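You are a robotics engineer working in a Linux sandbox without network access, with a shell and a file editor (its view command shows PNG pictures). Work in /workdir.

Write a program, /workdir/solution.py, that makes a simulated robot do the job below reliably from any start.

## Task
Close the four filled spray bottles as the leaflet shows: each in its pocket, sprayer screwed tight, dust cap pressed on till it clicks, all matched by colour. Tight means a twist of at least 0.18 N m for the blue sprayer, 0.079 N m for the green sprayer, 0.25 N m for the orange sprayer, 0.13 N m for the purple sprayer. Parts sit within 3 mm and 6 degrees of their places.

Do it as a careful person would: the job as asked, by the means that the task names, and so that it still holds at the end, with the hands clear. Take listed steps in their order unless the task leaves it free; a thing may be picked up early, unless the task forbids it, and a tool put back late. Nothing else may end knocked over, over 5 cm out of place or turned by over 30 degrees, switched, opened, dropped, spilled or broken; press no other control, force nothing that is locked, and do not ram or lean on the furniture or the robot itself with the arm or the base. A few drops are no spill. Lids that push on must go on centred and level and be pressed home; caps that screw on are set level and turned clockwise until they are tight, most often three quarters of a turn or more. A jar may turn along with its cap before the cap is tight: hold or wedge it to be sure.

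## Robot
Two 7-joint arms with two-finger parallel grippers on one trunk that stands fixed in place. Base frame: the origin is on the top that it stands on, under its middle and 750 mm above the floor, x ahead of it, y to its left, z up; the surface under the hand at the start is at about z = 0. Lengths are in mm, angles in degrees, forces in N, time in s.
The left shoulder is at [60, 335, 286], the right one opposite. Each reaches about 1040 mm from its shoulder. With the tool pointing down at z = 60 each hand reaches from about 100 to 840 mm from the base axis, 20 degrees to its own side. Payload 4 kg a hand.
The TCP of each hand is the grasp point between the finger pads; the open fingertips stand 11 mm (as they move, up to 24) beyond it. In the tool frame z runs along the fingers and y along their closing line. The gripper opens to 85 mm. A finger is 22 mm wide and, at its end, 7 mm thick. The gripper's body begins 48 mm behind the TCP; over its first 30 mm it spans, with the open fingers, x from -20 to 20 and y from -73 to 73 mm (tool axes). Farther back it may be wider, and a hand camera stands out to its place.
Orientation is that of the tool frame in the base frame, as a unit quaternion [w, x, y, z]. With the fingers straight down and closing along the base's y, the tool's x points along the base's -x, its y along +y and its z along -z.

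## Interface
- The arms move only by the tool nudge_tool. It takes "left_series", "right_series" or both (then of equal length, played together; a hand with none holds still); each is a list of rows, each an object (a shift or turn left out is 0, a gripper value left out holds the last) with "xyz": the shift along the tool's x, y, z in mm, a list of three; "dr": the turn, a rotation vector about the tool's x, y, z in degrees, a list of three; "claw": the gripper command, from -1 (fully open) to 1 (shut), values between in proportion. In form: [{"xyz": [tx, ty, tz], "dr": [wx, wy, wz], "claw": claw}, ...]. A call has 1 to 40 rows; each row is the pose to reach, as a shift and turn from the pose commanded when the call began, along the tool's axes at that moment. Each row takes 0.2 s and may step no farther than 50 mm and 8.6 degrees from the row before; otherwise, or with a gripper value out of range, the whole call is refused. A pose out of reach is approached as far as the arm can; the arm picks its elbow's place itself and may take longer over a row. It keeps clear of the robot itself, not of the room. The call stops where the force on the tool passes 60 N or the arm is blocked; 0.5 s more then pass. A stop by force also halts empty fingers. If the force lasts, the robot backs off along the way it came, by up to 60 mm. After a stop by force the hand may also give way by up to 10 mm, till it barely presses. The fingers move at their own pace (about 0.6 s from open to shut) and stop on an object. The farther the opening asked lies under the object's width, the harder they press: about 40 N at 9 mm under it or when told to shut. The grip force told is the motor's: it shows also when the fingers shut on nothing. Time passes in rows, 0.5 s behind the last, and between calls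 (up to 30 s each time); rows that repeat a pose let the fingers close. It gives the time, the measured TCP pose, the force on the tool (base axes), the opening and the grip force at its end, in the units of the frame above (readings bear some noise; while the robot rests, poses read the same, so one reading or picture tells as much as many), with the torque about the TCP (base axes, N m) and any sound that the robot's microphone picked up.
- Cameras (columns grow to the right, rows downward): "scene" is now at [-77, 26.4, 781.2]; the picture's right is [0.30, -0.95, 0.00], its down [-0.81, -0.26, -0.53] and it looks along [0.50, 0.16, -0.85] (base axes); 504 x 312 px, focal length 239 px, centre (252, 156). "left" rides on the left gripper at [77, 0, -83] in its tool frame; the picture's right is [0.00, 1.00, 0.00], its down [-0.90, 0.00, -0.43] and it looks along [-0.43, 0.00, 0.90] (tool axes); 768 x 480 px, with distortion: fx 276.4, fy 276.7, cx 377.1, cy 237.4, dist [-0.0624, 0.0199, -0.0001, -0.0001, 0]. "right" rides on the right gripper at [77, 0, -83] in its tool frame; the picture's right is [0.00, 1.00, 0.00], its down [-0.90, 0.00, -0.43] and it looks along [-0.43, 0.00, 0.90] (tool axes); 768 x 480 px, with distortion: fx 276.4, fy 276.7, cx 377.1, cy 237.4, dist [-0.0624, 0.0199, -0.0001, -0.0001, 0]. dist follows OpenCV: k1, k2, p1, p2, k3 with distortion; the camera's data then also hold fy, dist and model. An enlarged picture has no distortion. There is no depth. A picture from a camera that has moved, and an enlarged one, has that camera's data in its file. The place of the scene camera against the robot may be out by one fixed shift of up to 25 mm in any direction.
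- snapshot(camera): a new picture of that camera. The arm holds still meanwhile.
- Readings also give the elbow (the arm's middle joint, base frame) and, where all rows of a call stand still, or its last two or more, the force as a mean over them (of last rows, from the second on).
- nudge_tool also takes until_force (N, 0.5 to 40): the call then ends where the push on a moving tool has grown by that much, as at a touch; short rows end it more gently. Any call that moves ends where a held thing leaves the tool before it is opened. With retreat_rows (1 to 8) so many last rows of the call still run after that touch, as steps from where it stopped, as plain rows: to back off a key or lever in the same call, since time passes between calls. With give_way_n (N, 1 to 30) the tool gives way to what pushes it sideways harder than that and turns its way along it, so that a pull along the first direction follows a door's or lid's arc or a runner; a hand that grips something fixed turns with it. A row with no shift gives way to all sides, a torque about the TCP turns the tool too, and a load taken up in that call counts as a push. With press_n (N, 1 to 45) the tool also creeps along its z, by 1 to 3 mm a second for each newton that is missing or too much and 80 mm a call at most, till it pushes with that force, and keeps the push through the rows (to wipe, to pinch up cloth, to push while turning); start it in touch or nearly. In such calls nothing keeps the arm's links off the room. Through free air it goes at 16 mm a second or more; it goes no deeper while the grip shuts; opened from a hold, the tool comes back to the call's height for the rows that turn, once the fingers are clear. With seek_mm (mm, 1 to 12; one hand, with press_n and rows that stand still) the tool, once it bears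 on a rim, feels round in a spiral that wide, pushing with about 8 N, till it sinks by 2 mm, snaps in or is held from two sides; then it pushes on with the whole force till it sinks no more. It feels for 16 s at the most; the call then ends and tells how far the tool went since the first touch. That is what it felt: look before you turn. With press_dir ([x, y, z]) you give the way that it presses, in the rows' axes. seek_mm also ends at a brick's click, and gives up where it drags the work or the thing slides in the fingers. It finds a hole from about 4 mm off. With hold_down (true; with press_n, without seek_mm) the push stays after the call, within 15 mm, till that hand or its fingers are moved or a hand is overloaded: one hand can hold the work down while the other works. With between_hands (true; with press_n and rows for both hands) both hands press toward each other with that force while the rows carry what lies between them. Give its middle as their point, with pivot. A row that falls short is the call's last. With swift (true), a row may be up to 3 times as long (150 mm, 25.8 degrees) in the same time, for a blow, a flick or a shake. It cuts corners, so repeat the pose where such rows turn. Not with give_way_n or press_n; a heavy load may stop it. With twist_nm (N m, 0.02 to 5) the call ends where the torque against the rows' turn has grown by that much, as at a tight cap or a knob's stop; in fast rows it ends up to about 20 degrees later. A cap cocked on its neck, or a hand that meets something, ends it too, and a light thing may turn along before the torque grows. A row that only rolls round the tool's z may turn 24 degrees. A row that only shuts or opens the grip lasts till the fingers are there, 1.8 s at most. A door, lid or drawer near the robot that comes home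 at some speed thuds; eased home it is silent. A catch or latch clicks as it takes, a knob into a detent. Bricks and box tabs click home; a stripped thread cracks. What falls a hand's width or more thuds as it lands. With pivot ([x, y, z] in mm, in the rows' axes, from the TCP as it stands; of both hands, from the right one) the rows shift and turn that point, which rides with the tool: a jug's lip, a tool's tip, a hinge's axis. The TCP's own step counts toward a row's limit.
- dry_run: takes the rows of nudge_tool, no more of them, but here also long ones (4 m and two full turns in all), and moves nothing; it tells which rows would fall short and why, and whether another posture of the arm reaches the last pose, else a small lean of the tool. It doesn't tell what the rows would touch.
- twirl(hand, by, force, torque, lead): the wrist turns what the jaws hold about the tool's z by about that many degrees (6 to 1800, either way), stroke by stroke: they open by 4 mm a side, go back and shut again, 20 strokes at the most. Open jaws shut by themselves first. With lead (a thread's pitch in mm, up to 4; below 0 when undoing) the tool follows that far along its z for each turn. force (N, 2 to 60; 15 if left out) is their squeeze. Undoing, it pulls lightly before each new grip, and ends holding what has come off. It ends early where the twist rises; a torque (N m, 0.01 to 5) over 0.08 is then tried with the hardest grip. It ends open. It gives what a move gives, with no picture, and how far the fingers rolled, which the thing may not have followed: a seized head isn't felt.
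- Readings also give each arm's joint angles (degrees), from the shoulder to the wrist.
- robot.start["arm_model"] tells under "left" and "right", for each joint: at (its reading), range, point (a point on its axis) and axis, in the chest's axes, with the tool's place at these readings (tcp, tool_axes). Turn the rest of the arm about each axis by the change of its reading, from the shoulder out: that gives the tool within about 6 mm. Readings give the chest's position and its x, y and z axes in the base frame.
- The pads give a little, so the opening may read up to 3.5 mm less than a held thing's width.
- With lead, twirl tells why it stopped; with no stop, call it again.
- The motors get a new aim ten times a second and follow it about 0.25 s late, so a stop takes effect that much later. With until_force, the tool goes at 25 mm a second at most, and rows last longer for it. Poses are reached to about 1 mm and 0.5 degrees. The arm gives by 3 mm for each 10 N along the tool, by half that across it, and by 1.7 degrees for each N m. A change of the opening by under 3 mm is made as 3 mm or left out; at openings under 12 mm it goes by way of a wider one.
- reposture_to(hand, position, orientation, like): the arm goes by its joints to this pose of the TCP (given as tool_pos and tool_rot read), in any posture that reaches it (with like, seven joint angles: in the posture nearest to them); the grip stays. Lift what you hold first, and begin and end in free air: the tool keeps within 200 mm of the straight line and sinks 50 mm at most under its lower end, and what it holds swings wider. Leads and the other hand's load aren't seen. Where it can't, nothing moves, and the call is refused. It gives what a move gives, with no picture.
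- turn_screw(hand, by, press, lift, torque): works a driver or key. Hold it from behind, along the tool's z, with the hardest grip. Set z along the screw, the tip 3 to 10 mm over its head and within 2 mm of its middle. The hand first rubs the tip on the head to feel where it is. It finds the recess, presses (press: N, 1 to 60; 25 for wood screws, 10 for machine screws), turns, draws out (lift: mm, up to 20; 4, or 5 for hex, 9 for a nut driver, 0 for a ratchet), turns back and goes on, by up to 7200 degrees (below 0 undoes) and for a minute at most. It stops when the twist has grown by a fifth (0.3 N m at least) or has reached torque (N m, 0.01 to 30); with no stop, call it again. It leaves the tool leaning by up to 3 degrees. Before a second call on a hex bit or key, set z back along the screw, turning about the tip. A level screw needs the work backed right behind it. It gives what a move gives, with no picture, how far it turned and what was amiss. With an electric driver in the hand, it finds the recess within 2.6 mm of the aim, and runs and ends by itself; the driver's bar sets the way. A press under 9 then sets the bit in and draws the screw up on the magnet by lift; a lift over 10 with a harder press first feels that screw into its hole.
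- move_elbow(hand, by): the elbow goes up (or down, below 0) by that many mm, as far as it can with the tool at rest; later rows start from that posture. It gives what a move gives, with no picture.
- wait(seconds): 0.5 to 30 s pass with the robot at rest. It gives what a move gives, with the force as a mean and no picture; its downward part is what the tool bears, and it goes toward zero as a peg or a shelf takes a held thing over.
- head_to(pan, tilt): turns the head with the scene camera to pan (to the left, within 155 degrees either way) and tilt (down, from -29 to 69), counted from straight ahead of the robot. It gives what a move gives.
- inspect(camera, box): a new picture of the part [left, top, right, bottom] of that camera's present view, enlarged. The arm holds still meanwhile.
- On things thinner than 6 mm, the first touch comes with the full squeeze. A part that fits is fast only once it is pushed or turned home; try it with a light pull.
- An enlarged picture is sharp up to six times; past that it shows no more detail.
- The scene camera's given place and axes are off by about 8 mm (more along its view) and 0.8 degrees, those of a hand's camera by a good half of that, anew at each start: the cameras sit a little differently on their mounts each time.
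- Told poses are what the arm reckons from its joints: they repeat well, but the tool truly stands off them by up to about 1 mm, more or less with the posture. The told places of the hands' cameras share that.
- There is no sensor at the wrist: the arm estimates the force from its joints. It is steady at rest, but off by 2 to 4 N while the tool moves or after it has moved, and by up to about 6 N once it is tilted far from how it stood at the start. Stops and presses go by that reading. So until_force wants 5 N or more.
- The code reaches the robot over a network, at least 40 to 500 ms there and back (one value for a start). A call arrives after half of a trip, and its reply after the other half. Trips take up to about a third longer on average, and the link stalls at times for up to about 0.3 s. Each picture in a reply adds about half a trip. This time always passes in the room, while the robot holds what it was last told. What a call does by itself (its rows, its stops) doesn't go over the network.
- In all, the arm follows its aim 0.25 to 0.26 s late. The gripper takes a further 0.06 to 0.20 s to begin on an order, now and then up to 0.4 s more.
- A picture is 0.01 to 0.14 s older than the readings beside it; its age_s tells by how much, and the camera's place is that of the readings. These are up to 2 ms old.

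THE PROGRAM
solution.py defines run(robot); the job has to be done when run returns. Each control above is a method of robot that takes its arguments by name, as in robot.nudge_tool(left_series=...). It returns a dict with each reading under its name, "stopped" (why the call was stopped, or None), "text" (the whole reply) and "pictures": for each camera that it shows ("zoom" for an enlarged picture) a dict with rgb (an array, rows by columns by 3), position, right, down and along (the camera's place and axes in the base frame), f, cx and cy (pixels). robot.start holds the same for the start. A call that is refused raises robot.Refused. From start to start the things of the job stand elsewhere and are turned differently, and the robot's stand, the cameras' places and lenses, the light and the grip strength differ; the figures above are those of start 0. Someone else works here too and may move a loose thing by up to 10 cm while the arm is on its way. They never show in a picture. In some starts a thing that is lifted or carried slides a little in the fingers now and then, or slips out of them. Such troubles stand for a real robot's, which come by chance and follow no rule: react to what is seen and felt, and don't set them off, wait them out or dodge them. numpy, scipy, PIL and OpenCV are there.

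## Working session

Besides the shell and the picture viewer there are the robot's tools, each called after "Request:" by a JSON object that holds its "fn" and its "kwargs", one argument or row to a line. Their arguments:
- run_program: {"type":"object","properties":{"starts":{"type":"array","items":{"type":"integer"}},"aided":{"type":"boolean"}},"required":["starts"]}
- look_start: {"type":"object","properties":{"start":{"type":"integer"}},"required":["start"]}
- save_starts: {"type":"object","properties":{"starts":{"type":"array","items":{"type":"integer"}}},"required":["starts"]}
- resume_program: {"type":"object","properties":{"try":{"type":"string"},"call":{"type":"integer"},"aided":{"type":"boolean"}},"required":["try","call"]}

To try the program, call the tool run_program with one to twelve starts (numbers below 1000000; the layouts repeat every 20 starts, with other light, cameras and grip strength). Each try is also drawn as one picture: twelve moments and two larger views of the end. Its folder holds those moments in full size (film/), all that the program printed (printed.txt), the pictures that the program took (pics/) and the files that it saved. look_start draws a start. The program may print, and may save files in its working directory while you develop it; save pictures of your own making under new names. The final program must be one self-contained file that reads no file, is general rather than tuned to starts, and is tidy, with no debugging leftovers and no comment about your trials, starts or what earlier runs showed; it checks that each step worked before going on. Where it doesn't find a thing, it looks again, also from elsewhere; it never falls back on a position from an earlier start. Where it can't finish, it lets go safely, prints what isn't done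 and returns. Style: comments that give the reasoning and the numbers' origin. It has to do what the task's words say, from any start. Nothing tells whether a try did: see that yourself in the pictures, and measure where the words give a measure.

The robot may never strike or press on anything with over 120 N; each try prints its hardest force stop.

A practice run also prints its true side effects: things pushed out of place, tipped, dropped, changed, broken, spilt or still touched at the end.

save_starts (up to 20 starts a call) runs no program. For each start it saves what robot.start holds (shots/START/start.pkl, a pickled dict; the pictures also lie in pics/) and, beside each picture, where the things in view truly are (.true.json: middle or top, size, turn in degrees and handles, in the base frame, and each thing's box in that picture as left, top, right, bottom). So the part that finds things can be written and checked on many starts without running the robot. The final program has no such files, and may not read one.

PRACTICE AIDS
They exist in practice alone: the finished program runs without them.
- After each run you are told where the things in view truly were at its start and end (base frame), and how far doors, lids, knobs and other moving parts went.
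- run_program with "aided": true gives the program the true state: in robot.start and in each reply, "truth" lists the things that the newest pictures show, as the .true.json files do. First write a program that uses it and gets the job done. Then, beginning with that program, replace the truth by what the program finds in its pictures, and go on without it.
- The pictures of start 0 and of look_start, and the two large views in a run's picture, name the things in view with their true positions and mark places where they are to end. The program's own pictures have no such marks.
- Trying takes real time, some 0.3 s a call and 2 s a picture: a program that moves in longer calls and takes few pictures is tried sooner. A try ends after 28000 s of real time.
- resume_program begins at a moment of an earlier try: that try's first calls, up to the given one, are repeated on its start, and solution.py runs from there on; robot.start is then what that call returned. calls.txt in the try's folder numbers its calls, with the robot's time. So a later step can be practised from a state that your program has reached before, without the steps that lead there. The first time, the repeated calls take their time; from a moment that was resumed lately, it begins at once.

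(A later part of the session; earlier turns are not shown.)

```bash
cd /workdir; cat src/job.py
```

```text
# ------------------------------------------------------------------------------ carrying parts

# Heights of the tray's floor, a pocket's floor, the block's top, the rack's top and a seated bottle's mouth.
TRAY_Z, FLOOR_Z, RING_Z, RACK_Z, NECK_Z = 4.0, 8.0, 30.0, 82.0, 96.5
# Heights of a sprayer's foot when set on and when screwed home, and of a cap's foot when clicked on.
SET_ON_Z, SCREWED_Z, CAPPED_Z = 88.7, 85.0, 101.5
# The levels that a part may be left standing on.
LEVELS = {"bottle": (0.0, TRAY_Z, FLOOR_Z, RING_Z), "sprayer": (RACK_Z,), "cap": (0.0, RING_Z, RACK_Z)}
SIZE = {"bottle": 38.8, "sprayer": 22.0, "cap": 19.5}  # across, where they are gripped
# Openings to grip with: 9 mm or more under the size gives the full force; the thin cap gets less.
SQUEEZE = {"bottle": 30.0, "sprayer": 10.0, "cap": 14.0}
OPENING = {"bottle": 56.0, "sprayer": 38.0, "cap": 36.0}  # 8 mm a side, which still clears the neighbours
# Foot heights to travel at: over the bottles' mouths; with the tube over the buttons; over the buttons.
CLEAR_Z = {"bottle": NECK_Z + 15.0, "sprayer": 218.0, "cap": 150.0}
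TUBE, BEND = 72.0, 7.0  # a dip tube's length, and how far its end curves across the rack's row
COLLAR, STEP = 16.0, 16.5  # the collar's height, and the width of the step on it
HOVER_Z = 195.0  # a TCP height at which the fingertips clear all parts


def route(start, end, standing):
    """The corner of the shortest level way that takes a bottle past the standing ones, or None.
    It keeps 56 mm from them: two radii, a finger and a margin."""
    def clear(corner):
        return all(min(gap(p, start, corner), gap(p, corner, end)) > 56.0 for p in standing)

    corners = sorted((start + end) / 2 + grid(90, 15), key=lambda c: span(start, c) + span(c, end))
    return next(filter(clear, corners), None)


class Load:
    """A part in the fingers, moved by its foot. `lean` is the tool's lean at which it hangs upright."""

    def __init__(self, arm, kind, colour, foot, lean):
        self.arm, self.kind, self.colour = arm, kind, colour
        self.origin, self.heading, self.lean = foot, arm.heading, lean
        self.offset = arm.rot.T @ (foot - arm.pos) * (1, 0, 1)  # the fingers centre it along their y

    @property
    def foot(self):
        return self.arm.pos + self.arm.rot @ self.offset

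    @property
    def held(self):
        return self.arm.width > SQUEEZE[self.kind] + 2.0

    def check(self):
        if not self.held:
            raise Setback("it slipped out of the fingers")

    def carry(self, foot, heading=None, tilt=0.0, **options):
        heading = self.arm.heading if heading is None else heading
        lean = self.lean + tilt
        touched = self.arm.go(foot - frame(heading, lean) @ self.offset, heading, lean, **options)
        self.check()
        return touched

    def measure(self, view, lifted=True):
        """See where it sits in the fingers, and tell whether it was seen. The fingers hide much of it,
        so a smaller share of its hem has to do."""
        rim, foot = HEM[self.kind], self.foot
        if lifted:
            # It may have slid down. One view tells height only to some 2 mm, so less than that is ignored.
            drops = np.arange(-20.0, 3.1)[:, None] * UP
            score = sum(match(view, shape, self.colour, foot, drops) for shape in (SHAPE[self.kind], rim))
            free = np.array([self.arm.rot[:, 1], UP])
            sunk, share = refine(view, rim, self.colour, foot + drops[score.argmax()], free)
            if share > 0.4 and sunk[2] < foot[2] - 2.5:
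                foot = sunk
        seen, share = refine(view, rim, self.colour, foot)
        note("INHAND", self.kind, self.colour, lifted, round(share, 2), (self.arm.rot.T @ (seen - self.foot)).round(1), "err", truth_error(self.kind, self.colour, seen))  # dev
        if share > 0.4:
            self.offset = self.arm.rot.T @ (seen - self.arm.pos)
        return share > 0.25

    def sink(self, seat):
        """Go straight down until it bears, a little past the seat at most."""
        way = self.foot[2] - seat + 4.0
        self.arm.shift(-way * UP, rows=int(way / 2.0) + 1, hold=1, until_force=TOUCH)
        self.check()

    def lower(self, xy, rim, seat):
        """Lower it at one spot, and tell whether it went well past the rim's height toward the seat's."""
        above = at(xy, rim + 3.0)
        self.carry(above, hold=2)
        if span(self.foot, above) > 0.4:  # one move gets within about 1 mm only
            self.carry(above, hold=2)
        self.sink(seat)
        note("HOP", self.kind, self.colour, self.foot[2].round(1))  # dev
        return self.foot[2] < seat + 0.4 * (rim - seat)

    def feel_in(self, xy, rim, seat, play):
        """Try the spot, then those round it in a honeycomb as fine as the fit's play."""
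        rings = ((1.0, 0.0), (1.73, 30.0), (2.0, 0.0))
        spots = [xy + play * r * toward(self.arm.heading + first + turn)
                 for r, first in rings for turn in (0, 180, 60, 240, 120, 300)]
        if not any(self.lower(spot, rim, seat) for spot in [xy] + spots):
            raise Setback("it would not go in")

    def hook_on(self, xy):
        """Get a collar over the neck. It has 0.5 mm of play, less than the arm's error. So if it lands on
        the rim, it is tipped, hooked over the neck's edge with its low side and righted there."""
        if self.lower(xy, NECK_Z, SET_ON_Z):
            return
        rim, out, across = self.foot[2], toward(self.arm.heading), toward(self.arm.heading + 90.0)
        for aside, deeper in ((0.0, 0.0), (1.2, 0.5), (-1.2, 1.0)):
            aim = at(xy + aside * across, rim - deeper)
            self.carry(aim + 4.0 * UP)
            # Tipped by 10 degrees, the low side hangs 2 mm under the foot: it dips in outside the neck
            # and, drawn back against it, centres the collar.
            self.carry(aim + 2.5 * out + 4.0 * UP, tilt=10.0)
            self.carry(aim + 2.5 * out + 0.3 * UP, tilt=10.0, step=2.0)
            self.carry(aim - 1.5 * out, tilt=10.0, step=1.0, hold=0)
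            self.carry(aim - 2.5 * out - 3.5 * UP, tilt=10.0, step=1.0, until_force=TOUCH)
            if self.foot[2] < aim[2] - 2.0:
                self.carry(at(xy, self.foot[2] - 0.5), until_force=TOUCH)
                self.sink(rim - (NECK_Z - SET_ON_Z))
            note("HOOK", self.colour, aside, round(rim, 1), (self.foot[2] - rim).round(1))  # dev
            if self.foot[2] < rim - 0.7 * (NECK_Z - SET_ON_Z):
                return
        raise Setback("the collar would not go over the neck")

    def put_back(self):
        """Carry it to where it was taken from and set it down by touch, a tube's curved end first."""
        bend = (self.kind == "sprayer") * BEND / 2 * toward(self.heading - 90.0)
        self.carry(at(self.foot, CLEAR_Z[self.kind]), step=10.0)
        self.carry(at(self.origin - bend, CLEAR_Z[self.kind]), self.heading, step=20.0, hold=2)
        if not self.carry(self.origin - bend + 45.0 * UP, step=5.0, until_force=TOUCH):
            self.carry(self.origin - 3.0 * UP, step=4.0, until_force=TOUCH)


# ---------------------------------------------------------------------------- the bench's state

PITCH = 75.0  # between neighbouring pockets
PARK = {"left": ((230.0, 490.0, 430.0), 20.0), "right": ((330.0, -270.0, 350.0), 45.0)}  # clear of the other arm
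GATE = {"left": (340.0, 400.0, 300.0), "right": (320.0, 60.0, 260.0)}  # in free air, between park and work


class Bench:
    """Knows where things are, finds them, and lends one arm at a time."""

    def __init__(self, robot):
        self.robot = robot
        self.readings = dict(robot.start, snapped=False)
        self.left, self.right = Arm(robot, "left", self.readings), Arm(robot, "right", self.readings)
        self.mount, self.gain = dict.fromkeys(SHOULDER, np.zeros(6)), dict.fromkeys(SHOULDER, 1.0)
        self.active = None
        self.pocket = {}  # the middle of each colour's ring
        self.place = {}  # the foot of each (kind, colour) that waits to be taken
        self.row = 0.0  # the bearing of the rack's rows

    @property
    def block(self):
        return np.mean(list(self.pocket.values()), axis=0)

    def look(self):
        arm = self.active
        reply = self.robot.snapshot(camera=arm.side)
        keep(reply, arm, sys._getframe(1).f_code.co_name, self.mount[arm.side], self.gain[arm.side])  # dev
        return View(reply["pictures"][arm.side], arm.rot, self.mount[arm.side], self.gain[arm.side])

    def look_from(self, pos, heading):
        self.active.go(pos, heading, 0.0, width=85.0, hold=2)
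        return self.look()

    def park(self, arm):
        pos, heading = PARK[arm.side]
        if arm.pos[2] < HOVER_Z - 5.0:
            arm.go(at(arm.pos, HOVER_Z))
        if arm is self.left:
            arm.go(GATE["left"], heading, 0.0)
            arm.raise_elbow()
        arm.go(pos, heading, 0.0, width=40.0)
        arm.raise_elbow()

    def use(self, arm):
        """The work is too close together for two arms, so the other one parks."""
        if self.active is not arm:
            self.park(self.right if arm is self.left else self.left)
            if self.active is not None:
                arm.go(GATE[arm.side], None, 0.0)
            self.active = arm
        return arm

    def arm_for(self, colour):
        """The arm that can stand upright over a pocket: the right one, unless it would be at full
        stretch there and the left one need not fold up."""
        right, left = (span(self.pocket[colour], SHOULDER[side]) for side in ("right", "left"))
        return self.left if right > 690.0 and left > 235.0 else self.right

    def find_rings(self, view, around, radius):
        """The rings in sight. Bottles hide part of them, and the block's pattern vouches for the rest."""
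        return {colour: refine(view, ring, colour, foot)[0] for colour in COLOURS
                for score, foot in search(view, ring, colour, at(around[colour], RING_Z), radius) if score > 0.45}

    def find_block(self):
        """Look down on the part of the bench that both arms reach."""
        self.use(self.right)
        for pos in ((310.0, 130.0, 320.0), (260.0, 180.0, 280.0), (360.0, 60.0, 340.0)):
            found = self.find_rings(self.look_from(pos, 180.0), dict.fromkeys(COLOURS, (280.0, 220.0)), 260.0)
            if len(found) == len(COLOURS):
                self.pocket = found
                return
        raise Setback("the block is not to be seen")

    def calibrate(self, arm):
        """The cameras sit some 5 mm and half a degree off their told poses, too much for these fits.
        Views of the rings from two heights and opposite headings part that error from the rings' places."""
        self.use(arm)
        poses = (((0, 0), HOVER_Z, 90.0), ((70, -30), 130.0, 90.0), ((70, -30), 130.0, -80.0), ((0, 0), HOVER_Z, -80.0))
        views = [self.look_from(at(self.block[:2] + offset, z), heading) for offset, z, heading in poses]
        shots = [(k, colour, Edges(view, ring, colour, foot)) for k, view in enumerate(views)
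                 for colour, foot in self.find_rings(view, self.pocket, 30.0).items()]
        if len(shots) < 10:
            raise Setback("too few of the block's rings are to be seen")

        def rings(x):
            return {colour: at(xy, RING_Z) for colour, xy in zip(COLOURS, x[6:14].reshape(4, 2))}

        def residuals(x, most):
            """x holds the mount, the rings, and each view's own error of the told tool pose. The divisors
            are how far each term is expected to be off."""
            feet, slack = rings(x), x[14:].reshape(-1, 3)
            for view in views:
                view.aim(x[:6])
            pixels = np.concatenate([edges.misfit(feet[colour] + slack[k]) for k, colour, edges in shots])
            gaps = np.sort([span(feet[a], feet[b]) for a in COLOURS for b in COLOURS if a < b])
            square = gaps - PITCH * np.sqrt([1, 1, 1, 1, 2, 2])
            priors = [square / 0.1, x[:3] / 3.0, x[3:6] / 0.4, x[14:] / 0.4]
            return np.concatenate([most * np.tanh(pixels / most), *priors])

        x = np.concatenate([np.zeros(6), *(self.pocket[colour][:2] for colour in COLOURS), np.zeros(3 * len(views))])
        for most in (50.0, 1.0):  # first with all edges, then with stray ones capped at a pixel
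            x = least_squares(residuals, x, args=(most,)).x
        self.mount[arm.side], self.pocket = x[:6], rings(x)
        # The block's middle is white: scaled to one light grey, it takes out the colour cast and exposure.
        patch = self.block + grid(8, 4)
        white = [view.rgb[v, u] for view in views for u, v in view.project(patch).round().astype(int)]
        self.gain[arm.side] *= 165.0 / np.median(white, axis=0)
        note("CALIB", self.gain[arm.side], arm.side, x[:6].round(2), self.block.round(1), len(shots), x[14:].round(1), TRUE.get("capping block"))  # dev

    def track_block(self, view):
        """Move all pockets by the shift and turn that fit the rings in sight, near or up to 10 cm away."""
        found = self.find_rings(view, self.pocket, 14.0)
        if len(found) < 2:
            found = self.find_rings(view, self.pocket, 140.0)
        if len(found) < 2:
            raise Setback("the block is not to be seen")
        old, new = (np.array([complex(*feet[colour][:2]) for colour in found]) for feet in (self.pocket, found))
        turn = np.vdot(old - old.mean(), new - new.mean())
        for colour, foot in self.pocket.items():
            z = (complex(*foot[:2]) - old.mean()) * turn / abs(turn) + new.mean()
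            self.pocket[colour] = at((z.real, z.imag), RING_Z)
        note("BLOCK", len(found), self.block.round(1), np.degrees(np.angle(turn)).round(1))  # dev

    def find_pocket(self, view, colour):
        """One pocket by its own ring, of which the load may hide half, or else by the whole block."""
        for _, foot in search(view, ring, colour, self.pocket[colour], 14.0):
            foot, quality = judge(view, ring, colour, foot)
            note("RING", colour, foot.round(1), round(quality, 2), (foot - self.pocket[colour]).round(1))  # dev
            if quality > 0.35 and span(foot, self.pocket[colour]) < 5.0:
                return foot
        self.track_block(view)
        return self.pocket[colour]

    def find(self, view, kind, colour, around, radius):
        """The foot of a part that stands on the level of `around`, or None."""
        best, least, pocket = None, SURE, self.pocket[colour]
        for _, foot in search(view, SHAPE[kind], colour, around, radius, count=3):
            foot, quality = judge(view, SHAPE[kind], colour, foot)
            # Look-alikes: a piece of the ring can pass for a bottle's band, a mounted sprayer for a cap.
            sight = foot + 50.0 * UP - view.eye
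            behind = view.eye + sight * (RING_Z - view.eye[2]) / sight[2]
            if kind == "bottle" and span(foot, pocket) > 8.0 and span(behind, pocket) < 45.0:
< truncated lines 276-522 >
...m.go(at(seen + 35.0 * toward(45.0), 150.0), hold=2)
        self.confirm("bottle", colour, at(seen, FLOOR_Z))

    # Step 2: the sprayers

    def set_sprayer(self, colour):
        if self.arrived("sprayer", colour, SET_ON_Z):
            return
        if colour in self.hole:
            self.recover_sprayer(colour)
        load, heading = self.take_from_rack("sprayer", colour, 3.5, SET_ON_Z)
        start = self.hole[colour] = load.origin
        # Draw it out along the curve of its tube, which would otherwise catch under the rack's top.
        load.carry(start + TUBE / 2 * UP, step=12.0, hold=0)
        load.carry(start + (TUBE + 8.0) * UP - BEND / 2 * toward(self.row - 90.0), step=10.0, hold=0)
        load.carry(at(start, CLEAR_Z["sprayer"]), step=25.0)
        for _ in range(3):
            pocket = self.pocket[colour]
            load.carry(at(pocket - BEND * toward(heading - 90.0), CLEAR_Z["sprayer"]), heading, step=25.0, hold=2)
            view = self.look()
            load.measure(view)
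            neck = self.find_pocket(view, colour)
            if span(neck, pocket) < 6.0:
                break
        else:
            raise Setback("the pocket keeps moving")
        self.brought.add(("sprayer", colour))
        self.thread_tube(load, neck, heading - 90.0)
        # The bottle has play in its pocket, so the last millimetres go by the bottle itself.
        view = self.look()
        load.measure(view)
        seen = self.find(view, "bottle", colour, at(neck, FLOOR_Z), 6.0)
        neck = neck if seen is None else seen
        load.hook_on(neck)
        self.release(load, 55.0)
        self.confirm("sprayer", colour, at(neck, SET_ON_Z))

    def thread_tube(self, load, neck, curve):
        """Aim the tube's end into the mouth, then centre the collar on the way down. The clear tube
        hardly shows, so if it meets the bottle, the other ways that it could curve are tried."""
        above = NECK_Z + TUBE + 8.0
        for turn in (0, 60, -60, 120, -120, 180):
            aim = neck - BEND * toward(curve + turn)
            load.carry(at(aim, above), step=15.0, hold=2)
            if not (load.carry(at(aim, above - 16.0), step=4.0, hold=0, until_force=TOUCH)
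                    or load.carry(at(neck, NECK_Z + TUBE / 2 - 2.0), step=5.0, hold=0, until_force=TOUCH)):
                load.carry(at(neck, NECK_Z + 5.0), step=5.0, hold=2, until_force=TOUCH)
                return
            load.carry(at(load.foot, above), step=10.0)
        raise Setback("the tube would not go into the neck")

    def recover_sprayer(self, colour):
        """A sprayer that fell back may hang askew with its tube in its hole: stand it up and note its place."""
        self.use(self.left)
        hole = self.hole[colour]
        for _ in range(4):
            views = [self.look_from(at(hole[:2] + (45.0, -60.0), 240.0), -50.0),
                     self.look_from(at(hole[:2] + (25.0, 0.0), 235.0), 0.0)]
            foot, lean, quality = find_leaning(views, colour, hole)
            note("ASKEW", colour, foot - hole, lean, round(quality, 2), TRUE.get(colour + " sprayer"))  # dev
            if quality < SURE:
                return
            if np.linalg.norm(lean) < 6.0:
                self.place["sprayer", colour] = at(foot, RACK_Z)
                return
            self.stand_up(hole, foot, lean)

    def stand_up(self, hole, foot, lean):
        """Grip the leaning collar and turn it upright over its hole, or as far as the arm can: from a
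        moderate lean it drops upright by itself."""
        arm, out = self.left, bearing(hole - SHOULDER["left"])
        buttons = [hole + side * 50.0 * toward(self.row) + 41.0 * UP for side in (1, -1)]  # of its neighbours

        def fingertips(rot):
            """7 mm past the collar's middle, but with the lowest corner above the rack."""
            tips = foot + (COLLAR / 2 + 1.0) * tipping(lean)[:, 2] + 7.0 * rot[:, 2]
            return at(tips, max(tips[2], RACK_Z + 1.5 + np.abs(rot[2, :2]) @ (11.0, 24.0)))

        def strain(rot):
            """Under 1 where camera and linkage stay over the rack's parts, the last joint short of its
            stop, the arm unfolded and the wrist off the wall."""
            heading, tool_lean, bank = angles(rot)
            wrist = hole - (TIP + WRIST) * rot[:, 2]
            return max(np.hypot(tool_lean, bank) / 35.0, tool_lean / 25.0, abs(bank) / 12.0,
                       abs(wrap(heading - out)) / 150.0, wrist[1] / 540.0,
                       (FOLDED + 7.0) / np.linalg.norm(wrist - SHOULDER["left"]))

        def crowding(rot):
            """Under 1 where the open fingers, 22 mm wide, pass the neighbours' buttons by 10 mm."""
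            seen = np.abs((buttons - fingertips(rot)) @ rot)
            return 10.0 / np.hypot(np.maximum(seen[:, 0] - 11.0, 0.1), np.maximum(seen[:, 1] - 26.0, 0.1)).min()

        def go(pos, rot, **options):
            heading, tool_lean, bank = angles(rot)
            return arm.go(pos, out + wrap(heading - out), tool_lean, bank, **options)

        grips = [frame(h, tool_lean) for h in range(0, 360, 10) for tool_lean in range(-50, 51, 10)]
        for rest in np.outer((0.0, 0.25, 0.5, 0.75), lean):
            turns = [(tipping(lean) @ grip, tipping(rest) @ grip) for grip in grips]
            costs = [max(strain(first), crowding(first), strain(last)) for first, last in turns]
            if min(costs) < 1.0:
                break
        else:
            raise Setback("the sprayer hangs askew, out of the fingers' reach")
        first, last = turns[np.argmin(costs)]
        pos = fingertips(first) - TIP * first[:, 2]
        note("STANDUP", rest, angles(first), angles(last), round(min(costs), 2))  # dev
        go(pos - 40.0 * first[:, 2] + 40.0 * UP, first, width=36.0)
        go(pos - 40.0 * first[:, 2], first, hold=2)
        # The force reading drifts by up to 6 N as the tool tilts, hence the higher limits.
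        if not go(pos, first, step=8.0, until_force=9.0) and arm.grip(SQUEEZE["sprayer"]) > STEP - 4.0:
            over = hole + (2.0 + 11.0 * np.sin(np.radians(np.linalg.norm(rest)))) * UP
            go(over + last @ first.T @ (arm.pos - foot), last, step=4.0, until_force=12.0)
            arm.grip(36.0)
        arm.shift(-45.0 * arm.rot[:, 2], rows=4)
        arm.shift(40.0 * UP, rows=2)

    def screw(self, colour):
        """The thread takes a turn and a quarter, 3.1 mm a turn. Three half turns run it down, with
        some to spare, and then it is tightened. If that fails, it gets one more of each."""
        def collar_z():
            return max(SET_ON_Z - 1.55 * self.strokes[colour], SCREWED_Z)

        foot = self.find_in_place("sprayer", colour, collar_z())
        if foot is None:
            raise Setback("the sprayer does not sit on its bottle")
        arm, idle, tight = self.active, [], False
        yaw_note(self.robot, arm, colour)  # dev
        for last in [False] * (3 - self.strokes[colour]) + [True, False, True]:
            self.grip_step(at(foot, collar_z()))
            idle.append(arm.twist)  # what the twist reads with no load on
            sunk = self.first_grip.setdefault(colour, arm.pos[2]) - arm.pos[2]
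            if last:
                # A crossed thread resists as well, but then the collar has not come down.
                twist = self.tighten(colour, foot, np.mean(idle))
                tight = twist >= TIGHT[colour] and sunk > (SET_ON_Z - SCREWED_Z) / 2
            else:
                rolls = [{"dr": [0.0, 0.0, angle]} for angle in np.linspace(20.0, 180.0, 9)]
                arm.play([{}] * 3 + rolls + rolls[-1:], press_n=PRESS)
                self.strokes[colour] += 1
            arm.ease_off()
            arm.grip(40.0)
            idle.append(arm.twist)
            note("STROKE", colour, self.strokes[colour], last, tight, round(sunk, 1), np.round(idle, 2))  # dev
            if tight:
                arm.go(at(foot, 180.0), None, 0.0, step=25.0)
                return
            # Turn back with the fingers' linkage lifted over the neighbours' buttons.
            arm.go(at(foot, 138.0), None, 0.0, hold=0)
            arm.go(at(foot, 138.0), 95.0, 0.0, hold=0)
            arm.raise_elbow()
        raise Setback("it did not get tight")

    def grip_step(self, foot):
        """Grip the step above the collar: there the fingertips bear on the collar and can push without
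        slipping or touching the button. The width tells if they caught the collar or the button instead."""
        arm, tips = self.active, foot[2] + COLLAR + 1.2
        for _ in range(4):
            arm.go(at(foot, tips + TIP), 95.0, 0.0, width=40.0, step=15.0, hold=2)
            width = arm.grip(0.0)
            if abs(width - STEP) < 1.5:
                return
            arm.grip(40.0)
            tips += 2.0 if width > STEP else -2.0
        raise Setback("the fingers found no hold on the sprayer")

    def tighten(self, colour, centre, idle):
        """Give the last twist, and tell how large it got.

        Pressed down, a bottle still spins at some 0.12 N m, and there is no room for a second hand.
        So it is wedged: leaned toward the block's middle, it jams in its pocket from about 7 degrees on."""
        arm, need, inward = self.active, TIGHT[colour], toward(bearing(self.block - centre))

        def turn_to(heading, lean):
            aim = centre + (arm.pos[2] - FLOOR_Z) * np.tan(np.radians(lean)) * inward
            xyz = arm.rot.T @ at(aim - arm.pos, 0.0)
            dr = Rotation.from_matrix(arm.rot.T @ tipping(lean * inward) @ frame(heading)).as_rotvec(degrees=True)
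            n = 2 + int(np.linalg.norm(dr) / 5.0)
            arm.play([{"xyz": (xyz * k / n).tolist(), "dr": (dr * k / n).tolist()} for k in range(1, n + 1)],
                     press_n=PRESS)

        arm.press(PRESS)
        turn_to(85.0, 4.0)
        lean, twists, twist = 6.0, [], 0.0
        for heading in np.linspace(78.0, 1.0, 12):
            turn_to(heading, lean)
            # One reading scatters by 0.1 N m: take means of four, and go on until well past the need.
            twists.append(arm.twist - idle)
            twist = max(twist, sum(twists[-4:]) / 4)
            note("TWIST", colour, round(lean, 1), round(twists[-1], 2), arm.read("force"), "z", arm.pos[2])  # dev
            yaw_note(self.robot, arm, colour)  # dev
            if twist > need + 0.2:
                break
            # More twist wants more wedge, but from about 15 N sideways the loose block begins to slide.
            side = np.hypot(*arm.read("force")[:2])
            lean = min(lean + 0.7 * (side < 11.0) - 0.4 * (side > 14.0), 7.5 + 8.0 * need)
        turn_to(heading, 0.0)
        note("TIGHT", colour, round(twist, 2), round(idle, 2), arm.pos[2])  # dev
        return twist

    # Step 3: the caps

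    def set_cap(self, colour):
        if not self.arrived("capped sprayer", colour, SCREWED_Z):
            self.fetch_cap(colour)
        if not self.readings["snapped"]:
            self.push_cap(colour)
        note("CAP", colour, self.readings["snapped"], TRUE.get(colour + " dust cap"))  # dev
        if not self.readings["snapped"]:
            raise Setback("it did not click")

    def fetch_cap(self, colour):
        load, heading = self.take_from_rack("cap", colour, 10.0, CAPPED_Z)
        load.carry(at(load.foot, CLEAR_Z["cap"]), step=18.0)
        for _ in range(3):
            load.carry(at(self.pocket[colour], CLEAR_Z["cap"] + 20.0), heading, step=25.0, hold=2)
            view = self.look()
            load.measure(view)
            foot = self.find(view, "sprayer", colour, at(self.pocket[colour], SCREWED_Z), 10.0)
            if foot is not None:
                break
            self.track_block(view)
        else:
            raise Setback("the sprayer is not to be seen")
        self.readings["snapped"] = False
        self.brought.add(("capped sprayer", colour))
        load.feel_in(foot, SCREWED_Z + 43.0, CAPPED_Z, 1.5)
        self.load = None  # from here on it stays, whatever happens
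        for force in (16.0, 24.0):  # within what push fits take, and under the 30 N that work the button
            if not self.readings["snapped"]:
                load.arm.press(force, rows=6)
        load.arm.ease_off()
        self.release(load, 50.0)
        self.confirm("capped sprayer", colour, foot)

    def push_cap(self, colour):
        """Press on its top with shut fingers, for a cap that slid in the grip instead of clicking."""
        foot = self.find_in_place("capped sprayer", colour, SCREWED_Z)
        if foot is None:
            raise Setback("the cap does not sit on its sprayer")
        arm, top = self.active, at(foot, CAPPED_Z + 28.5 + TIP)
        arm.grip(0.0)
        arm.go(top + 10.0 * UP, hold=2)
        arm.go(top - 4.0 * UP, step=3.0, until_force=TOUCH)
        arm.press(26.0, rows=7)
        arm.ease_off()
        arm.go(top + 35.0 * UP, width=36.0, hold=2)

    # The whole

    def let_go(self):
        """After a setback: put back what is held, stop pushing, open and rise clear."""
        arm, load, self.load = self.active or self.left, self.load, None
        with suppress(Setback):
            if load and load.held:
                load.put_back()
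            elif arm.read("force")[2] > 8.0:
                arm.ease_off()
        with suppress(Setback):
            arm.grip(max(arm.width + 14.0, 30.0))
            arm.go(at(arm.pos, max(arm.pos[2], HOVER_Z)), step=20.0)

    def attempt(self, what, step, *arguments):
        for _ in range(TRIES):
            try:
                step(*arguments)
                return True
            except Setback as why:
                reason = why
                note("SETBACK", what, why)  # dev
                self.let_go()
        print(f"Not done: {what} ({reason}), nor the steps that follow on it.")
        return False

    def stage(self, what, step, colours):
        """Do one step for each colour, and give the colours that can go on."""
        return [colour for colour in colours if self.attempt(what.format(colour), step, colour)]

    def do(self):
        if self.attempt("finding the capping block", self.prepare):
            self.survey(self.right, "bottle", COLOURS)
            going = self.stage("the {} bottle into its pocket", self.seat_bottle, self.bottle_order())
            going = self.stage("the {} sprayer onto its bottle", self.set_sprayer, self.survey_rack("sprayer", going))
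            going.sort(key=lambda colour: self.arm_for(colour).side)  # saves changes of arm
            going = self.stage("the {} sprayer screwed tight", self.screw, going)
            going = self.stage("the {} cap pressed on", self.set_cap, self.survey_rack("cap", going))
            if len(going) == len(COLOURS):
                print("All four bottles are closed.")
        with suppress(Setback):
            self.park(self.active or self.left)


def run(robot):
    Job(robot).do()
```

```bash
cd /workdir; sed -n 274,525p src/job.py
```

```text
            behind = view.eye + sight * (RING_Z - view.eye[2]) / sight[2]
            if kind == "bottle" and span(foot, pocket) > 8.0 and span(behind, pocket) < 45.0:
                continue
            if kind == "cap" and span(foot, pocket) < 30.0:
                continue
            if quality > least and not (kind in RIVAL and judge(view, SHAPE[RIVAL[kind]], colour, foot)[1] > quality):
                best, least = foot, quality
        note("FIND", kind, colour, *([] if best is None else [best.round(1), round(least, 2), "err", truth_error(kind, colour, best)]))  # dev
        return best

    def viewpoints(self, kind):
        """The middle of the area to search, right of the block for the tray and left of it for the rack,
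        and poses from which the hand camera takes that area in from different sides."""
        if kind == "bottle":
            around, z = at(self.block + (50.0, -190.0, 0.0), TRAY_Z), 200.0
            spots = (((0, 130), 90.0), ((-70, 110), 120.0), ((60, 90), 50.0), ((0, 0), -70.0))
        else:
            around, z = at(self.block + (20.0, 205.0, 0.0), RACK_Z), 250.0
            spots = (((50, -30), 0.0), ((20, -90), -70.0), ((90, -50), -30.0), ((60, -160), -40.0))
        return around, [(at(around[:2] + spot, z), heading) for spot, heading in spots]

    def survey(self, arm, kind, colours):
        """Note where the parts of one kind stand. One that stays unseen is sought again when its turn comes."""
        around, poses = self.viewpoints(kind)
        for pos, heading in poses:
            missing = [colour for colour in colours if (kind, colour) not in self.place]
            if not missing:
                return
            with suppress(Setback):
                self.use(arm)
                view = self.look_from(pos, heading)
                for colour in missing:
                    foot = self.find(view, kind, colour, around, 220.0)
                    if foot is not None:
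                        self.place[kind, colour] = foot

    def survey_rack(self, kind, colours):
        """Survey a row of the rack. Gives its colours from the far end on: the hand leans out that way."""
        self.survey(self.left, kind, colours)
        row = np.array([foot[:2] for (k, _), foot in self.place.items() if k == kind])
        if len(row) > 1:
            self.row = wrap(2 * bearing(np.linalg.svd(row - row.mean(0))[2][0])) / 2
        return sorted(colours, key=lambda colour: -self.place.get((kind, colour), (0.0,))[0])

    def locate(self, kind, colour):
        """A waiting part's foot. If it was moved or has fallen, it is sought on all levels that it could
        stand on; only on the right one do two views agree on its place."""
        if (kind, colour) in self.place:
            return self.place[kind, colour]
        arm, (around, poses) = self.active, self.viewpoints(kind)
        sightings = []
        for pos, heading in poses:
            arm.go(at(arm.pos, max(arm.pos[2], HOVER_Z)))
            view = self.look_from(pos, heading)
            seen = [self.find(view, kind, colour, at(around, z), 300.0) for z in LEVELS[kind]]
            pairs = [(a, b) for old in sightings for a, b in zip(old, seen) if a is not None and b is not None]
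            sightings.append(seen)
            best = min(pairs, key=lambda pair: span(*pair), default=None)
            if best and span(*best) < 5.0:
                note("RELOCATED", kind, colour, best, truth_error(kind, colour, np.mean(best, axis=0)))  # dev
                return np.mean(best, axis=0)
        raise Setback(f"the {kind} is nowhere to be seen standing")

    def find_in_place(self, kind, colour, z):
        """The foot of a part that sits in or over its pocket, looked for from three sides, or None."""
        arm = self.use(self.arm_for(colour))
        for heading in (95.0, 20.0, -60.0):
            pocket = self.pocket[colour]
            arm.go(at(pocket, 180.0), heading, 0.0, width=40.0, hold=2)
            if kind == "bottle":  # its band shows only from the side
                arm.go(at(pocket + 35.0 * toward(heading), 150.0), hold=2)
            view = self.look()
            foot = self.find(view, kind, colour, at(pocket, z), 10.0)
            if foot is not None and span(foot, pocket) < 4.5:
                return foot
            self.track_block(view)
        return None


# ------------------------------------------------------------------------------------- the job

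TIGHT = {"blue": 0.18, "green": 0.079, "orange": 0.25, "purple": 0.13}  # from the task
PRESS = 28.0  # the push while screwing: it holds the bottle by friction and the block on the bench
TRIES = 4  # of each step


class Job(Bench):
    """The leaflet's steps."""

    def __init__(self, robot):
        super().__init__(robot)
        self.load = None
        self.seated = set()  # colours whose bottle stands in its pocket
        self.brought = set()  # (kind, colour) that may be in place even though the step had a setback
        self.hole = {}  # where each sprayer was taken from
        self.strokes = dict.fromkeys(COLOURS, 0)  # half turns made on each sprayer
        self.first_grip = {}  # the hand's height on each sprayer before any turn

    def prepare(self):
        self.find_block()
        self.calibrate(self.right)
        self.make_room()
        self.calibrate(self.left)

    def make_room(self):
        """An upright right hand needs 145 mm between its pocket and the left shoulder. If the block is
        nearer, it is drawn forward by the wall between its far pockets: 42 mm at most, as 5 cm are allowed."""
        def room(by):
            return min(span(p + (by, 0.0, 0.0), SHOULDER["left"]) for p in self.pocket.values())

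        if room(0.0) > 143.0:
            return
        by = next((d for d in range(8, 42) if room(d) > 148.0), 42)
        a, b = sorted(self.pocket.values(), key=lambda p: -p[0])[:2]
        wall, heading = (a + b) / 2, wrap(2 * (bearing(a - b) + 90.0)) / 2
        arm = self.use(self.right)
        arm.go(at(wall, 150.0), heading, 0.0, width=48.0)  # the wall is some 33 mm thick
        arm.go(at(wall, RING_Z + TIP + 8.5), hold=2)
        arm.go(at(wall, FLOOR_Z + TIP + 6.5), until_force=10.0)
        arm.grip(30.0)
        arm.shift((by, 0.0, 0.0), rows=8, hold=1)
        arm.grip(46.0)
        arm.shift(60.0 * UP, rows=3)
        self.pocket = {colour: p + (by, 0.0, 0.0) for colour, p in self.pocket.items()}
        self.track_block(self.look_from(at(self.block, HOVER_Z), heading))

    # Taking and placing

    def take(self, kind, colour, foot, heading, lean, grasp, hover):
        """Grip a part with the TCP at `grasp` from its foot, after a last look from `hover` beyond that."""
        arm, above = self.active, foot + grasp + hover
        self.place.pop((kind, colour), None)
        arm.go(at(above, max(above[2], min(arm.pos[2], 200.0))), heading, lean, width=OPENING[kind])
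        arm.raise_elbow()
        arm.go(above, heading, lean, hold=2)
        foot = self.find(self.look(), kind, colour, foot, 16.0)
        if foot is None:
            raise Setback(f"the {kind} is not where it was")
        arm.go(at(foot + grasp, above[2] - 15.0), heading, lean, hold=2)
        if arm.go(foot + grasp, heading, lean, step=10.0, until_force=8.0):
            raise Setback(f"the fingers met something beside the {kind}")
        if abs(arm.grip(SQUEEZE[kind]) - SIZE[kind]) > 3.0:
            raise Setback(f"the fingers missed the {kind}")
        load = Load(arm, kind, colour, foot, lean)
        if not load.measure(self.look(), lifted=False):
            raise Setback(f"the {kind} does not sit in the fingers as it should")
        self.load = load
        return load

    def take_from_rack(self, kind, colour, tips_z, end_z):
        """Grip across the row, with the fingertips `tips_z` over the foot. Gives the load and the heading
        to have at its pocket, where the foot ends at `end_z`."""
        self.use(self.left)
        foot, pocket = self.locate(kind, colour), self.pocket[colour]
        heading = bearing(pocket - SHOULDER["left"])
        # The rack and the pockets are close to the shoulder: lean the wrist out until the arm need not
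        # fold fully at either end. The part stays upright, as it is gripped with that lean.
        ends = ((foot + tips_z * UP, self.row), (at(pocket, end_z + tips_z - 10.0), heading))
        for lean in np.arange(0.0, 28.0, 2.0):
            wrists = [tips - (TIP + WRIST) * frame(h, lean)[:, 2] for tips, h in ends]
            if all(np.linalg.norm(wrist - SHOULDER["left"]) > FOLDED + 13.0 for wrist in wrists):
                break
        # Leaned fingers go higher, for their low corner, and farther across, so their pads stay on the part.
        x, _, z = frame(self.row, lean).T
        grasp = (tips_z + 7.0 * np.sin(np.radians(lean))) * UP - TIP * z - 0.18 * lean * x
        return self.take(kind, colour, foot, self.row, float(lean), grasp, 50.0 * UP), heading

    def release(self, load, rise):
        self.load = None
        load.arm.grip(OPENING[load.kind] - 2.0)
        load.arm.shift(rise * UP, rows=3)

    def confirm(self, kind, colour, foot):
        seen = self.find(self.look(), kind, colour, foot, 10.0)
        if seen is None or span(seen, foot) > 4.0:
            raise Setback("it is not to be seen in its place")

    def arrived(self, kind, colour, z):
        """After a setback at the pocket, see whether the part got there all the same."""
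        if (kind, colour) in self.brought and self.find_in_place(kind, colour, z) is not None:
            return True
        self.brought.discard((kind, colour))
        return False

    # Step 1: the bottles

    def bottles(self):
        """Where bottles stand."""
        waiting = {colour: foot for (kind, colour), foot in self.place.items() if kind == "bottle"}
        return waiting | {colour: self.pocket[colour] for colour in self.seated}

    def bottle_order(self):
        """The order with the shortest ways in which, if possible, no open bottle is lifted over another."""
        def way(order):
            standing, total = self.bottles(), 0.0
            for colour in order:
                start, end = standing.pop(colour, self.pocket[colour]), self.pocket[colour]
                corner = route(start, end, standing.values())
                total += 1000.0 if corner is None else span(start, corner) + span(corner, end)
                standing[colour] = end
            return total
        return min(permutations(COLOURS), key=way)

    def seat_bottle(self, colour):
        if not self.arrived("bottle", colour, FLOOR_Z):
            self.fetch_bottle(colour)
        self.seated.add(colour)

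    def fetch_bottle(self, colour):
        arm = self.use(self.arm_for(colour))
        foot = self.locate("bottle", colour)
        others = [p for c, p in self.bottles().items() if c != colour]

        def finger_room(heading):
            half = 55.0 * toward(heading + 90.0)
            return min([40.0] + [gap(p, foot - half, foot + half) for p in others])

        # It is gripped 62 mm up, where the hand clears its neck, and carried just over the block's top.
        heading, low = max((90.0, 70.0, 110.0, 45.0, 20.0), key=finger_room), RING_Z + 12.0
        load = self.take("bottle", colour, foot, heading, 0.0, 62.0 * UP, 75.0 * UP + 45.0 * toward(heading))
        load.carry(at(load.foot, low), step=12.0)
        view = self.look()
        load.measure(view)
        for other in set(COLOURS) - self.seated - {colour}:  # one may have been moved into the way
            seen = self.find(view, "bottle", other, at((load.foot + self.pocket[colour]) / 2, TRAY_Z), 130.0)
            if seen is not None and span(seen, self.place.get(("bottle", other), (0.0, 0.0))) > 15.0:
                self.place["bottle", other] = seen
        # At the pocket the heading is 45, so that the fingers open along a diagonal, clear of the neighbours.
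        for _ in range(3):
            pocket = self.pocket[colour]
            corner = route(load.foot, pocket, self.bottles().values())
            note("ROUTE", colour, load.foot, corner, pocket)  # dev
            if corner is None:
                load.carry(at(load.foot, CLEAR_Z["bottle"]), step=18.0)
                load.carry(at(pocket, CLEAR_Z["bottle"]), 45.0, step=20.0)
            elif gap(corner, load.foot, pocket) > 1.0:
                load.carry(at(corner, low), (arm.heading + 45.0) / 2, step=18.0, hold=0)
            load.carry(at(pocket, low), 45.0, step=18.0, hold=2)
            view = self.look()
            load.measure(view)
            seen = self.find_pocket(view, colour)
            if span(seen, pocket) < 6.0:
                break
        else:
            raise Setback("the pocket keeps moving")
        self.brought.add(("bottle", colour))
        load.feel_in(seen, RING_Z + 1.0, FLOOR_Z, 2.5)
        self.release(load, 60.0)
        arm.go(at(seen + 35.0 * toward(45.0), 150.0), hold=2)
        self.confirm("bottle", colour, at(seen, FLOOR_Z))

    # Step 2: the sprayers
```

```bash
cd /workdir; cat runs/028_start114/log.txt | cut -c1-220 | head -80; ls runs/028_start114 runs/028_start114/film; grep -l SETBACK runs/028_start*/log.txt
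```

```text
  [3] l n12  [343.3, 440.2, 334.9] h100 l0 j [-13, -1, 8, 102, 0, 79, -79] F [-2.0, 4.6, -0.1] Tz -0.08 w 85.2 0.0 ey 334 
  [6] l n12  [340.0, 400.2, 300.0] h20 l-0 j [-8, -2, 6, 110, 0, 72, -6] F [-1.3, 4.1, 0.4] Tz 0.02 w 85.2 0.0 ey 334 
  [9] l n6  [228.9, 490.2, 430.4] h20 l0 j [-16, -12, 20, 94, 4, 98, 16] F [-1.6, -1.1, -2.0] Tz -0.01 w 40.8 0.0 ey 311 
  [11] r n5  [310.1, 130.1, 319.9] h180 l0 j [61, 30, 0, 64, 0, 86, 118] F [1.4, 0.9, 1.8] Tz 0.04 w 85.2 0.1 ey -149 
PIC 1 look_from
  [17] r n14  [201.8, 218.5, 195.1] h90 l0 j [85, 41, 19, 70, -13, 72, 24] F [-0.3, 0.8, 1.9] Tz 0.04 w 85.2 0.1 ey -56 
PIC 2 look_from
  [20] r n5  [272.9, 188.7, 129.3] h90 l-0 j [77, 43, 17, 77, -14, 61, 32] F [-2.2, 2.0, 1.5] Tz 0.03 w 85.2 0.2 ey -49 
PIC 3 look_from
  [24] r n13  [273.1, 188.9, 130.2] h1 l-0 j [88, 47, 40, 78, -31, 66, -44] F [-0.8, 1.1, 2.5] Tz -0.03 w 85.2 0.1 ey -20 
  [27] r n13  [271.7, 188.7, 130.2] h-80 l-0 j [96, 53, 58, 78, -45, 74, -116] F [-0.1, 1.6, 1.5] Tz 0.17 w 85.2 0.0 ey 9 
PIC 4 look_from
  [30] r n5  [202.3, 218.1, 194.9] h-80 l0 j [103, 50, 61, 71, -42, 82, -127] F [0.8, 0.8, 1.8] Tz 0.0 w 85.2 0.0 ey -12 
PIC 5 look_from
CALIB [1.14 1.09 1.1 ] right [-0.28  2.93  0.68  0.31  0.1  -0.  ] [202.2 219.   30. ] 16 [-0.  -0.2 -0.1 -0.   0.2  0.  -0.1 -0.2  0.1  0.1  0.2 -0. ] None
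  [36] r n12  [239.8, 219.2, 150.1] h0 l-0 j [92, 48, 40, 72, -31, 71, -51] F [-1.2, 2.1, 1.1] Tz -0.07 w 48.0 0.1 ey -15 
  [38] r n5  [239.2, 218.6, 61.6] h0 l0 j [91, 54, 38, 77, -35, 61, -47] F [0.3, 1.3, 1.4] Tz 0.04 w 48.0 0.1 ey 14 
  [40] r n2 {'until_force': 10.0} [240.1, 218.4, 38.5] h0 l0 j [91, 56, 37, 78, -36, 58, -47] F [-0.5, 0.4, 2.1] Tz 0.13 w 48.0 0.1 ey 21 
  [41] r n1  [239.6, 219.2, 38.8] h-0 l0 j [91, 56, 37, 78, -36, 58, -47] F [-1.6, 4.1, 2.6] Tz -0.19 w 40.8 36.1 ey 21 
  [44] r n9  [256.3, 219.3, 38.1] h0 l0 j [89, 57, 38, 76, -37, 60, -45] F [-8.1, -0.9, 7.5] Tz -0.23 w 40.8 35.4 ey 25 
  [46] r n1  [256.8, 219.2, 37.9] h0 l0 j [89, 57, 38, 76, -37, 60, -45] F [-0.1, -0.3, 1.5] Tz -0.01 w 46.5 0.1 ey 25 
  [48] r n3  [260.7, 219.0, 99.1] h0 l-0 j [89, 52, 40, 73, -33, 66, -47] F [0.2, 1.6, 2.0] Tz 0.13 w 46.5 0.1 ey 5 
  [50] r n5  [223.9, 218.7, 194.3] h-0 l0 j [94, 45, 43, 69, -30, 77, -53] F [0.1, 0.6, 1.8] Tz 0.0 w 85.2 0.1 ey -29 
PIC 6 look_from
BLOCK 4 [220.9 217.6  30. ] 0.1
  [54] r n15  [330.5, -270.3, 350.2] h45 l-0 j [84, -14, 58, 104, 11, 83, 17] F [-0.1, 3.2, 2.1] Tz 0.04 w 39.9 0.0 ey -423 
  [58] l n6  [340.3, 399.0, 300.3] h20 l0 j [-9, -2, 6, 110, 0, 72, -6] F [-4.5, 1.3, -0.7] Tz 0.15 w 40.8 0.0 ey 334 
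  [62] l n12  [220.7, 218.7, 194.7] h90 l-0 j [-16, -8, -44, 135, -7, 51, -113] F [-3.2, 3.0, 0.0] Tz 0.11 w 85.2 0.0 ey 319 
PIC 7 look_from
  [65] l n5  [290.9, 187.6, 129.6] h90 l0 j [-2, 17, -40, 132, 18, 37, -142] F [-3.9, 1.9, -0.8] Tz -0.02 w 85.2 0.0 ey 340 
PIC 8 look_from
  [69] l n13  [291.4, 187.8, 129.7] h1 l0 j [-18, 26, -64, 131, 35, 43, -72] F [-4.9, 4.8, -1.1] Tz 0.09 w 85.2 0.1 ey 395 
  [74] l n13  [291.7, 188.0, 130.6] h-80 l0 j [-16, 23, -60, 131, 31, 41, 14] F [-3.8, 1.5, -2.7] Tz -0.03 w 85.2 0.0 ey 382 
PIC 9 look_from
  [79] l n5  [220.7, 217.9, 195.0] h-80 l-0 j [-15, -8, -43, 135, -7, 51, 57] F [-1.3, 4.1, -2.1] Tz 0.03 w 85.2 0.1 ey 321 
PIC 10 look_from
CALIB [1.05 1.03 1.05] left [-0.18 -3.82  0.32  0.34  0.03  0.13] [221.2 218.9  30. ] 16 [ 0.   0.1 -0.1  0.  -0.1  0.1 -0.   0.   0.1 -0.  -0.   0. ] None
  [83] l n8  [280.2, 309.4, 247.3] h-30 l-0 j [-30, -8, -30, 125, -5, 63, 33] F [-3.2, 0.3, -2.4] Tz 0.01 w 85.2 0.1 ey 304 
  [85] l n5  [314.7, 361.2, 277.6] h-1 l0 j [-36, -4, -26, 116, -2, 68, 12] F [-4.3, 1.8, -2.3] Tz -0.03 w 85.2 0.1 ey 314 
  [87] l n4  [340.3, 399.8, 300.0] h20 l0 j [-39, -1, -24, 109, 0, 72, -5] F [-1.8, 1.0, -0.5] Tz -0.06 w 85.2 0.1 ey 330 
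  [89] l n3  [295.9, 435.3, 351.5] h20 l-0 j [-43, -7, -16, 105, -2, 82, 8] F [-2.5, -0.3, -1.8] Tz -0.04 w 40.8 0.0 ey 296 
  [90] l n3  [251.5, 471.8, 404.4] h20 l-0 j [-51, -10, -10, 98, -2, 93, 20] F [-2.3, -0.9, -3.0] Tz 0.0 w 40.8 0.1 ey 274 
  [92] l n2  [230.8, 490.3, 430.0] h20 l-0 j [-52, -11, -7, 93, -1, 97, 25] F [-1.1, 2.0, -3.0] Tz 0.05 w 40.8 0.0 ey 271 
  [95] r n10  [319.4, 60.7, 259.7] h45 l0 j [79, 26, 35, 86, -15, 73, 2] F [1.6, 0.0, 1.0] Tz -0.04 w 39.9 0.2 ey -147 
  [97] r n8  [271.8, 158.8, 200.2] h90 l-0 j [78, 36, 21, 78, -13, 68, 34] F [0.5, 1.4, 2.7] Tz 0.08 w 85.2 0.1 ey -89 
PIC 11 look_from
FIND bottle blue [229.1  54.8   4. ] 0.99 err [nan nan nan]
FIND bottle green [327.2  53.5   4. ] 0.96 err [nan nan nan]
FIND bottle orange [228.2  -6.2   4. ] 0.8 err [nan nan nan]
FIND bottle purple [326.3  -7.4   4. ] 0.87 err [nan nan nan]
  [101] r n3  [228.1, 100.0, 199.7] h90 l0 j [83, 27, 21, 93, -10, 61, 31] F [0.5, 1.5, -0.1] Tz -0.06 w 56.4 0.0 ey -140 
  [102] r n4  [229.3, 99.1, 141.4] h90 l0 j [82, 32, 21, 98, -14, 53, 34] F [-0.7, 1.7, 1.7] Tz -0.05 w 56.4 0.1 ey -111 
PIC 12 take
FIND bottle blue [229.3  54.8   4. ] 0.99 err [nan nan nan]
  [105] r n4  [229.7, 55.2, 126.2] h90 l-0 j [80, 29, 20, 107, -14, 46, 37] F [-0.4, 2.3, 2.8] Tz 0.0 w 56.4 0.0 ey -130 
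  [109] r n8 {'until_force': 8.0} [229.3, 54.7, 65.7] h90 l-0 j [78, 35, 17, 111, -16, 36, 39] F [0.1, 2.0, 1.9] Tz 0.14 w 56.4 0.2 ey -94 
  [111] r n1  [229.3, 54.8, 66.1] h90 l-0 j [78, 35, 17, 111, -16, 36, 39] F [0.1, 1.6, 1.7] Tz 0.15 w 38.7 35.1 ey -94 
PIC 13 take
INHAND bottle blue False 0.95 [-0.3 -0.3 -0. ] err [nan nan nan]
  [114] r n5  [229.7, 54.8, 103.7] h90 l-0 j [80, 31, 20, 109, -15, 42, 38] F [0.4, 0.7, -0.5] Tz -0.01 w 38.7 35.4 ey -116 
PIC 14 fetch_bottle
INHAND bottle blue True 1.0 [0.4 0.1 0. ] err [nan nan nan]
FIND bottle green [327.5  53.5   4. ] 0.89 err [nan nan nan]
FIND bottle orange
FIND bottle purple
ROUTE blue [229.57  54.83  41.6 ] [244.11 155.7   35.8 ] [258.65 256.57  30.  ]
  [118] r n14  [257.9, 256.1, 103.2] h45 l0 j [84, 54, 30, 63, -26, 69, -11] F [-0.6, -0.2, 0.0] Tz 0.06 w 38.7 35.7 ey 12 
PIC 15 fetch_bottle
INHAND bottle blue True 1.0 [ 0.9  0.6 -0. ] err [nan nan nan]
RING blue [258.3 255.2  30. ] 0.63 [-0.4 -1.4  0. ]
  [121] r n3  [257.7, 254.8, 96.9] h45 l-0 j [84, 54, 30, 64, -26, 67, -10] F [-0.8, 1.7, 0.8] Tz -0.08 w 38.7 35.6 ey 11 
  [125] r n17 {'until_force': 6.0} [257.9, 255.8, 70.4] h45 l-0 j [84, 56, 29, 65, -26, 64, -10] F [0.0, 0.4, 2.3] Tz 0.03 w 38.7 35.2 ey 19 ['TOUCH']
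HOP bottle blue 8.3
  [127] r n1  [258.0, 255.8, 70.3] h45 l-0 j [84, 56, 29, 65, -26, 64, -10] F [0.2, 0.8, 1.9] Tz 0.02 w 54.0 0.0 ey 19 
  [128] r n3  [257.8, 256.1, 130.7] h45 l-0 j [84, 52, 29, 62, -24, 71, -12] F [-0.8, 1.4, 2.6] Tz -0.01 w 54.0 0.1 ey 1 
  [130] r n3  [283.2, 279.2, 149.2] h45 l-0 j [80, 56, 29, 49, -24, 79, -13] F [-1.2, 1.1, 2.3] Tz -0.07 w 54.0 0.1 ey 14 
PIC 16 confirm
FIND bottle blue [258.6 255.9   8. ] 1.0 err [nan nan nan]
  [133] r n7  [326.5, 98.8, 149.4] h90 l-0 j [70, 36, 19, 89, -14, 58, 43] F [-0.8, 1.2, 2.6] Tz -0.02 w 57.3 0.1 ey -101 
  [134] r n3  [327.6, 98.5, 140.6] h90 l0 j [71, 37, 20, 89, -14, 57, 44] F [-0.9, 1.3, 1.8] Tz 0.11 w 57.3 0.1 ey -94 
runs/028_start114:
001_look_from.pkl
002_look_from.pkl
003_look_from.pkl
004_look_from.pkl
005_look_from.pkl
006_look_from.pkl
007_look_from.pkl
008_look_from.pkl
009_look_from.pkl
010_look_from.pkl
011_look_from.pkl
012_take.pkl
013_take.pkl
014_fetch_bottle.pkl
015_fetch_bottle.pkl
016_confirm.pkl
017_take.pkl
018_take.pkl
019_fetch_bottle.pkl
020_fetch_bottle.pkl
021_confirm.pkl
022_take.pkl
023_take.pkl
024_fetch_bottle.pkl
025_look_from.pkl
026_look_from.pkl
027_look_from.pkl
028_look_from.pkl
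029_look_from.pkl
030_look_from.pkl
031_look_from.pkl
032_look_from.pkl
033_look_from.pkl
034_look_from.pkl
035_look_from.pkl
036_look_from.pkl
037_take.pkl
038_take.pkl
039_fetch_bottle.pkl
040_fetch_bottle.pkl
041_confirm.pkl
042_look_from.pkl
043_take.pkl
044_take.pkl
045_set_sprayer.pkl
046_set_sprayer.pkl
047_find_in_place.pkl
048_find_in_place.pkl
049_find_in_place.pkl
050_look_from.pkl
051_look_from.pkl
052_take.pkl
053_take.pkl
054_set_sprayer.pkl
055_set_sprayer.pkl
056_confirm.pkl
057_take.pkl
058_take.pkl
059_set_sprayer.pkl
060_set_sprayer.pkl
061_confirm.pkl
062_take.pkl
063_take.pkl
064_set_sprayer.pkl
065_set_sprayer.pkl
066_confirm.pkl
067_find_in_place.pkl
068_find_in_place.pkl
069_find_in_place.pkl
070_look_from.pkl
071_take.pkl
072_take.pkl
073_fetch_cap.pkl
074_confirm.pkl
075_take.pkl
076_take.pkl
077_fetch_cap.pkl
078_confirm.pkl
079_take.pkl
080_take.pkl
081_fetch_cap.pkl
082_confirm.pkl
calls.txt
film
film.png
log.txt
pics
printed.txt
solution.py

runs/028_start114/film:
00_0s.png
01_41s.png
02_83s.png
03_125s.png
04_178s.png
05_258s.png
06_322s.png
07_447s.png
08_616s.png
09_768s.png
10_898s.png
11_1019s.png
runs/028_start114/log.txt
runs/028_start119/log.txt
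runs/028_start123/log.txt
```

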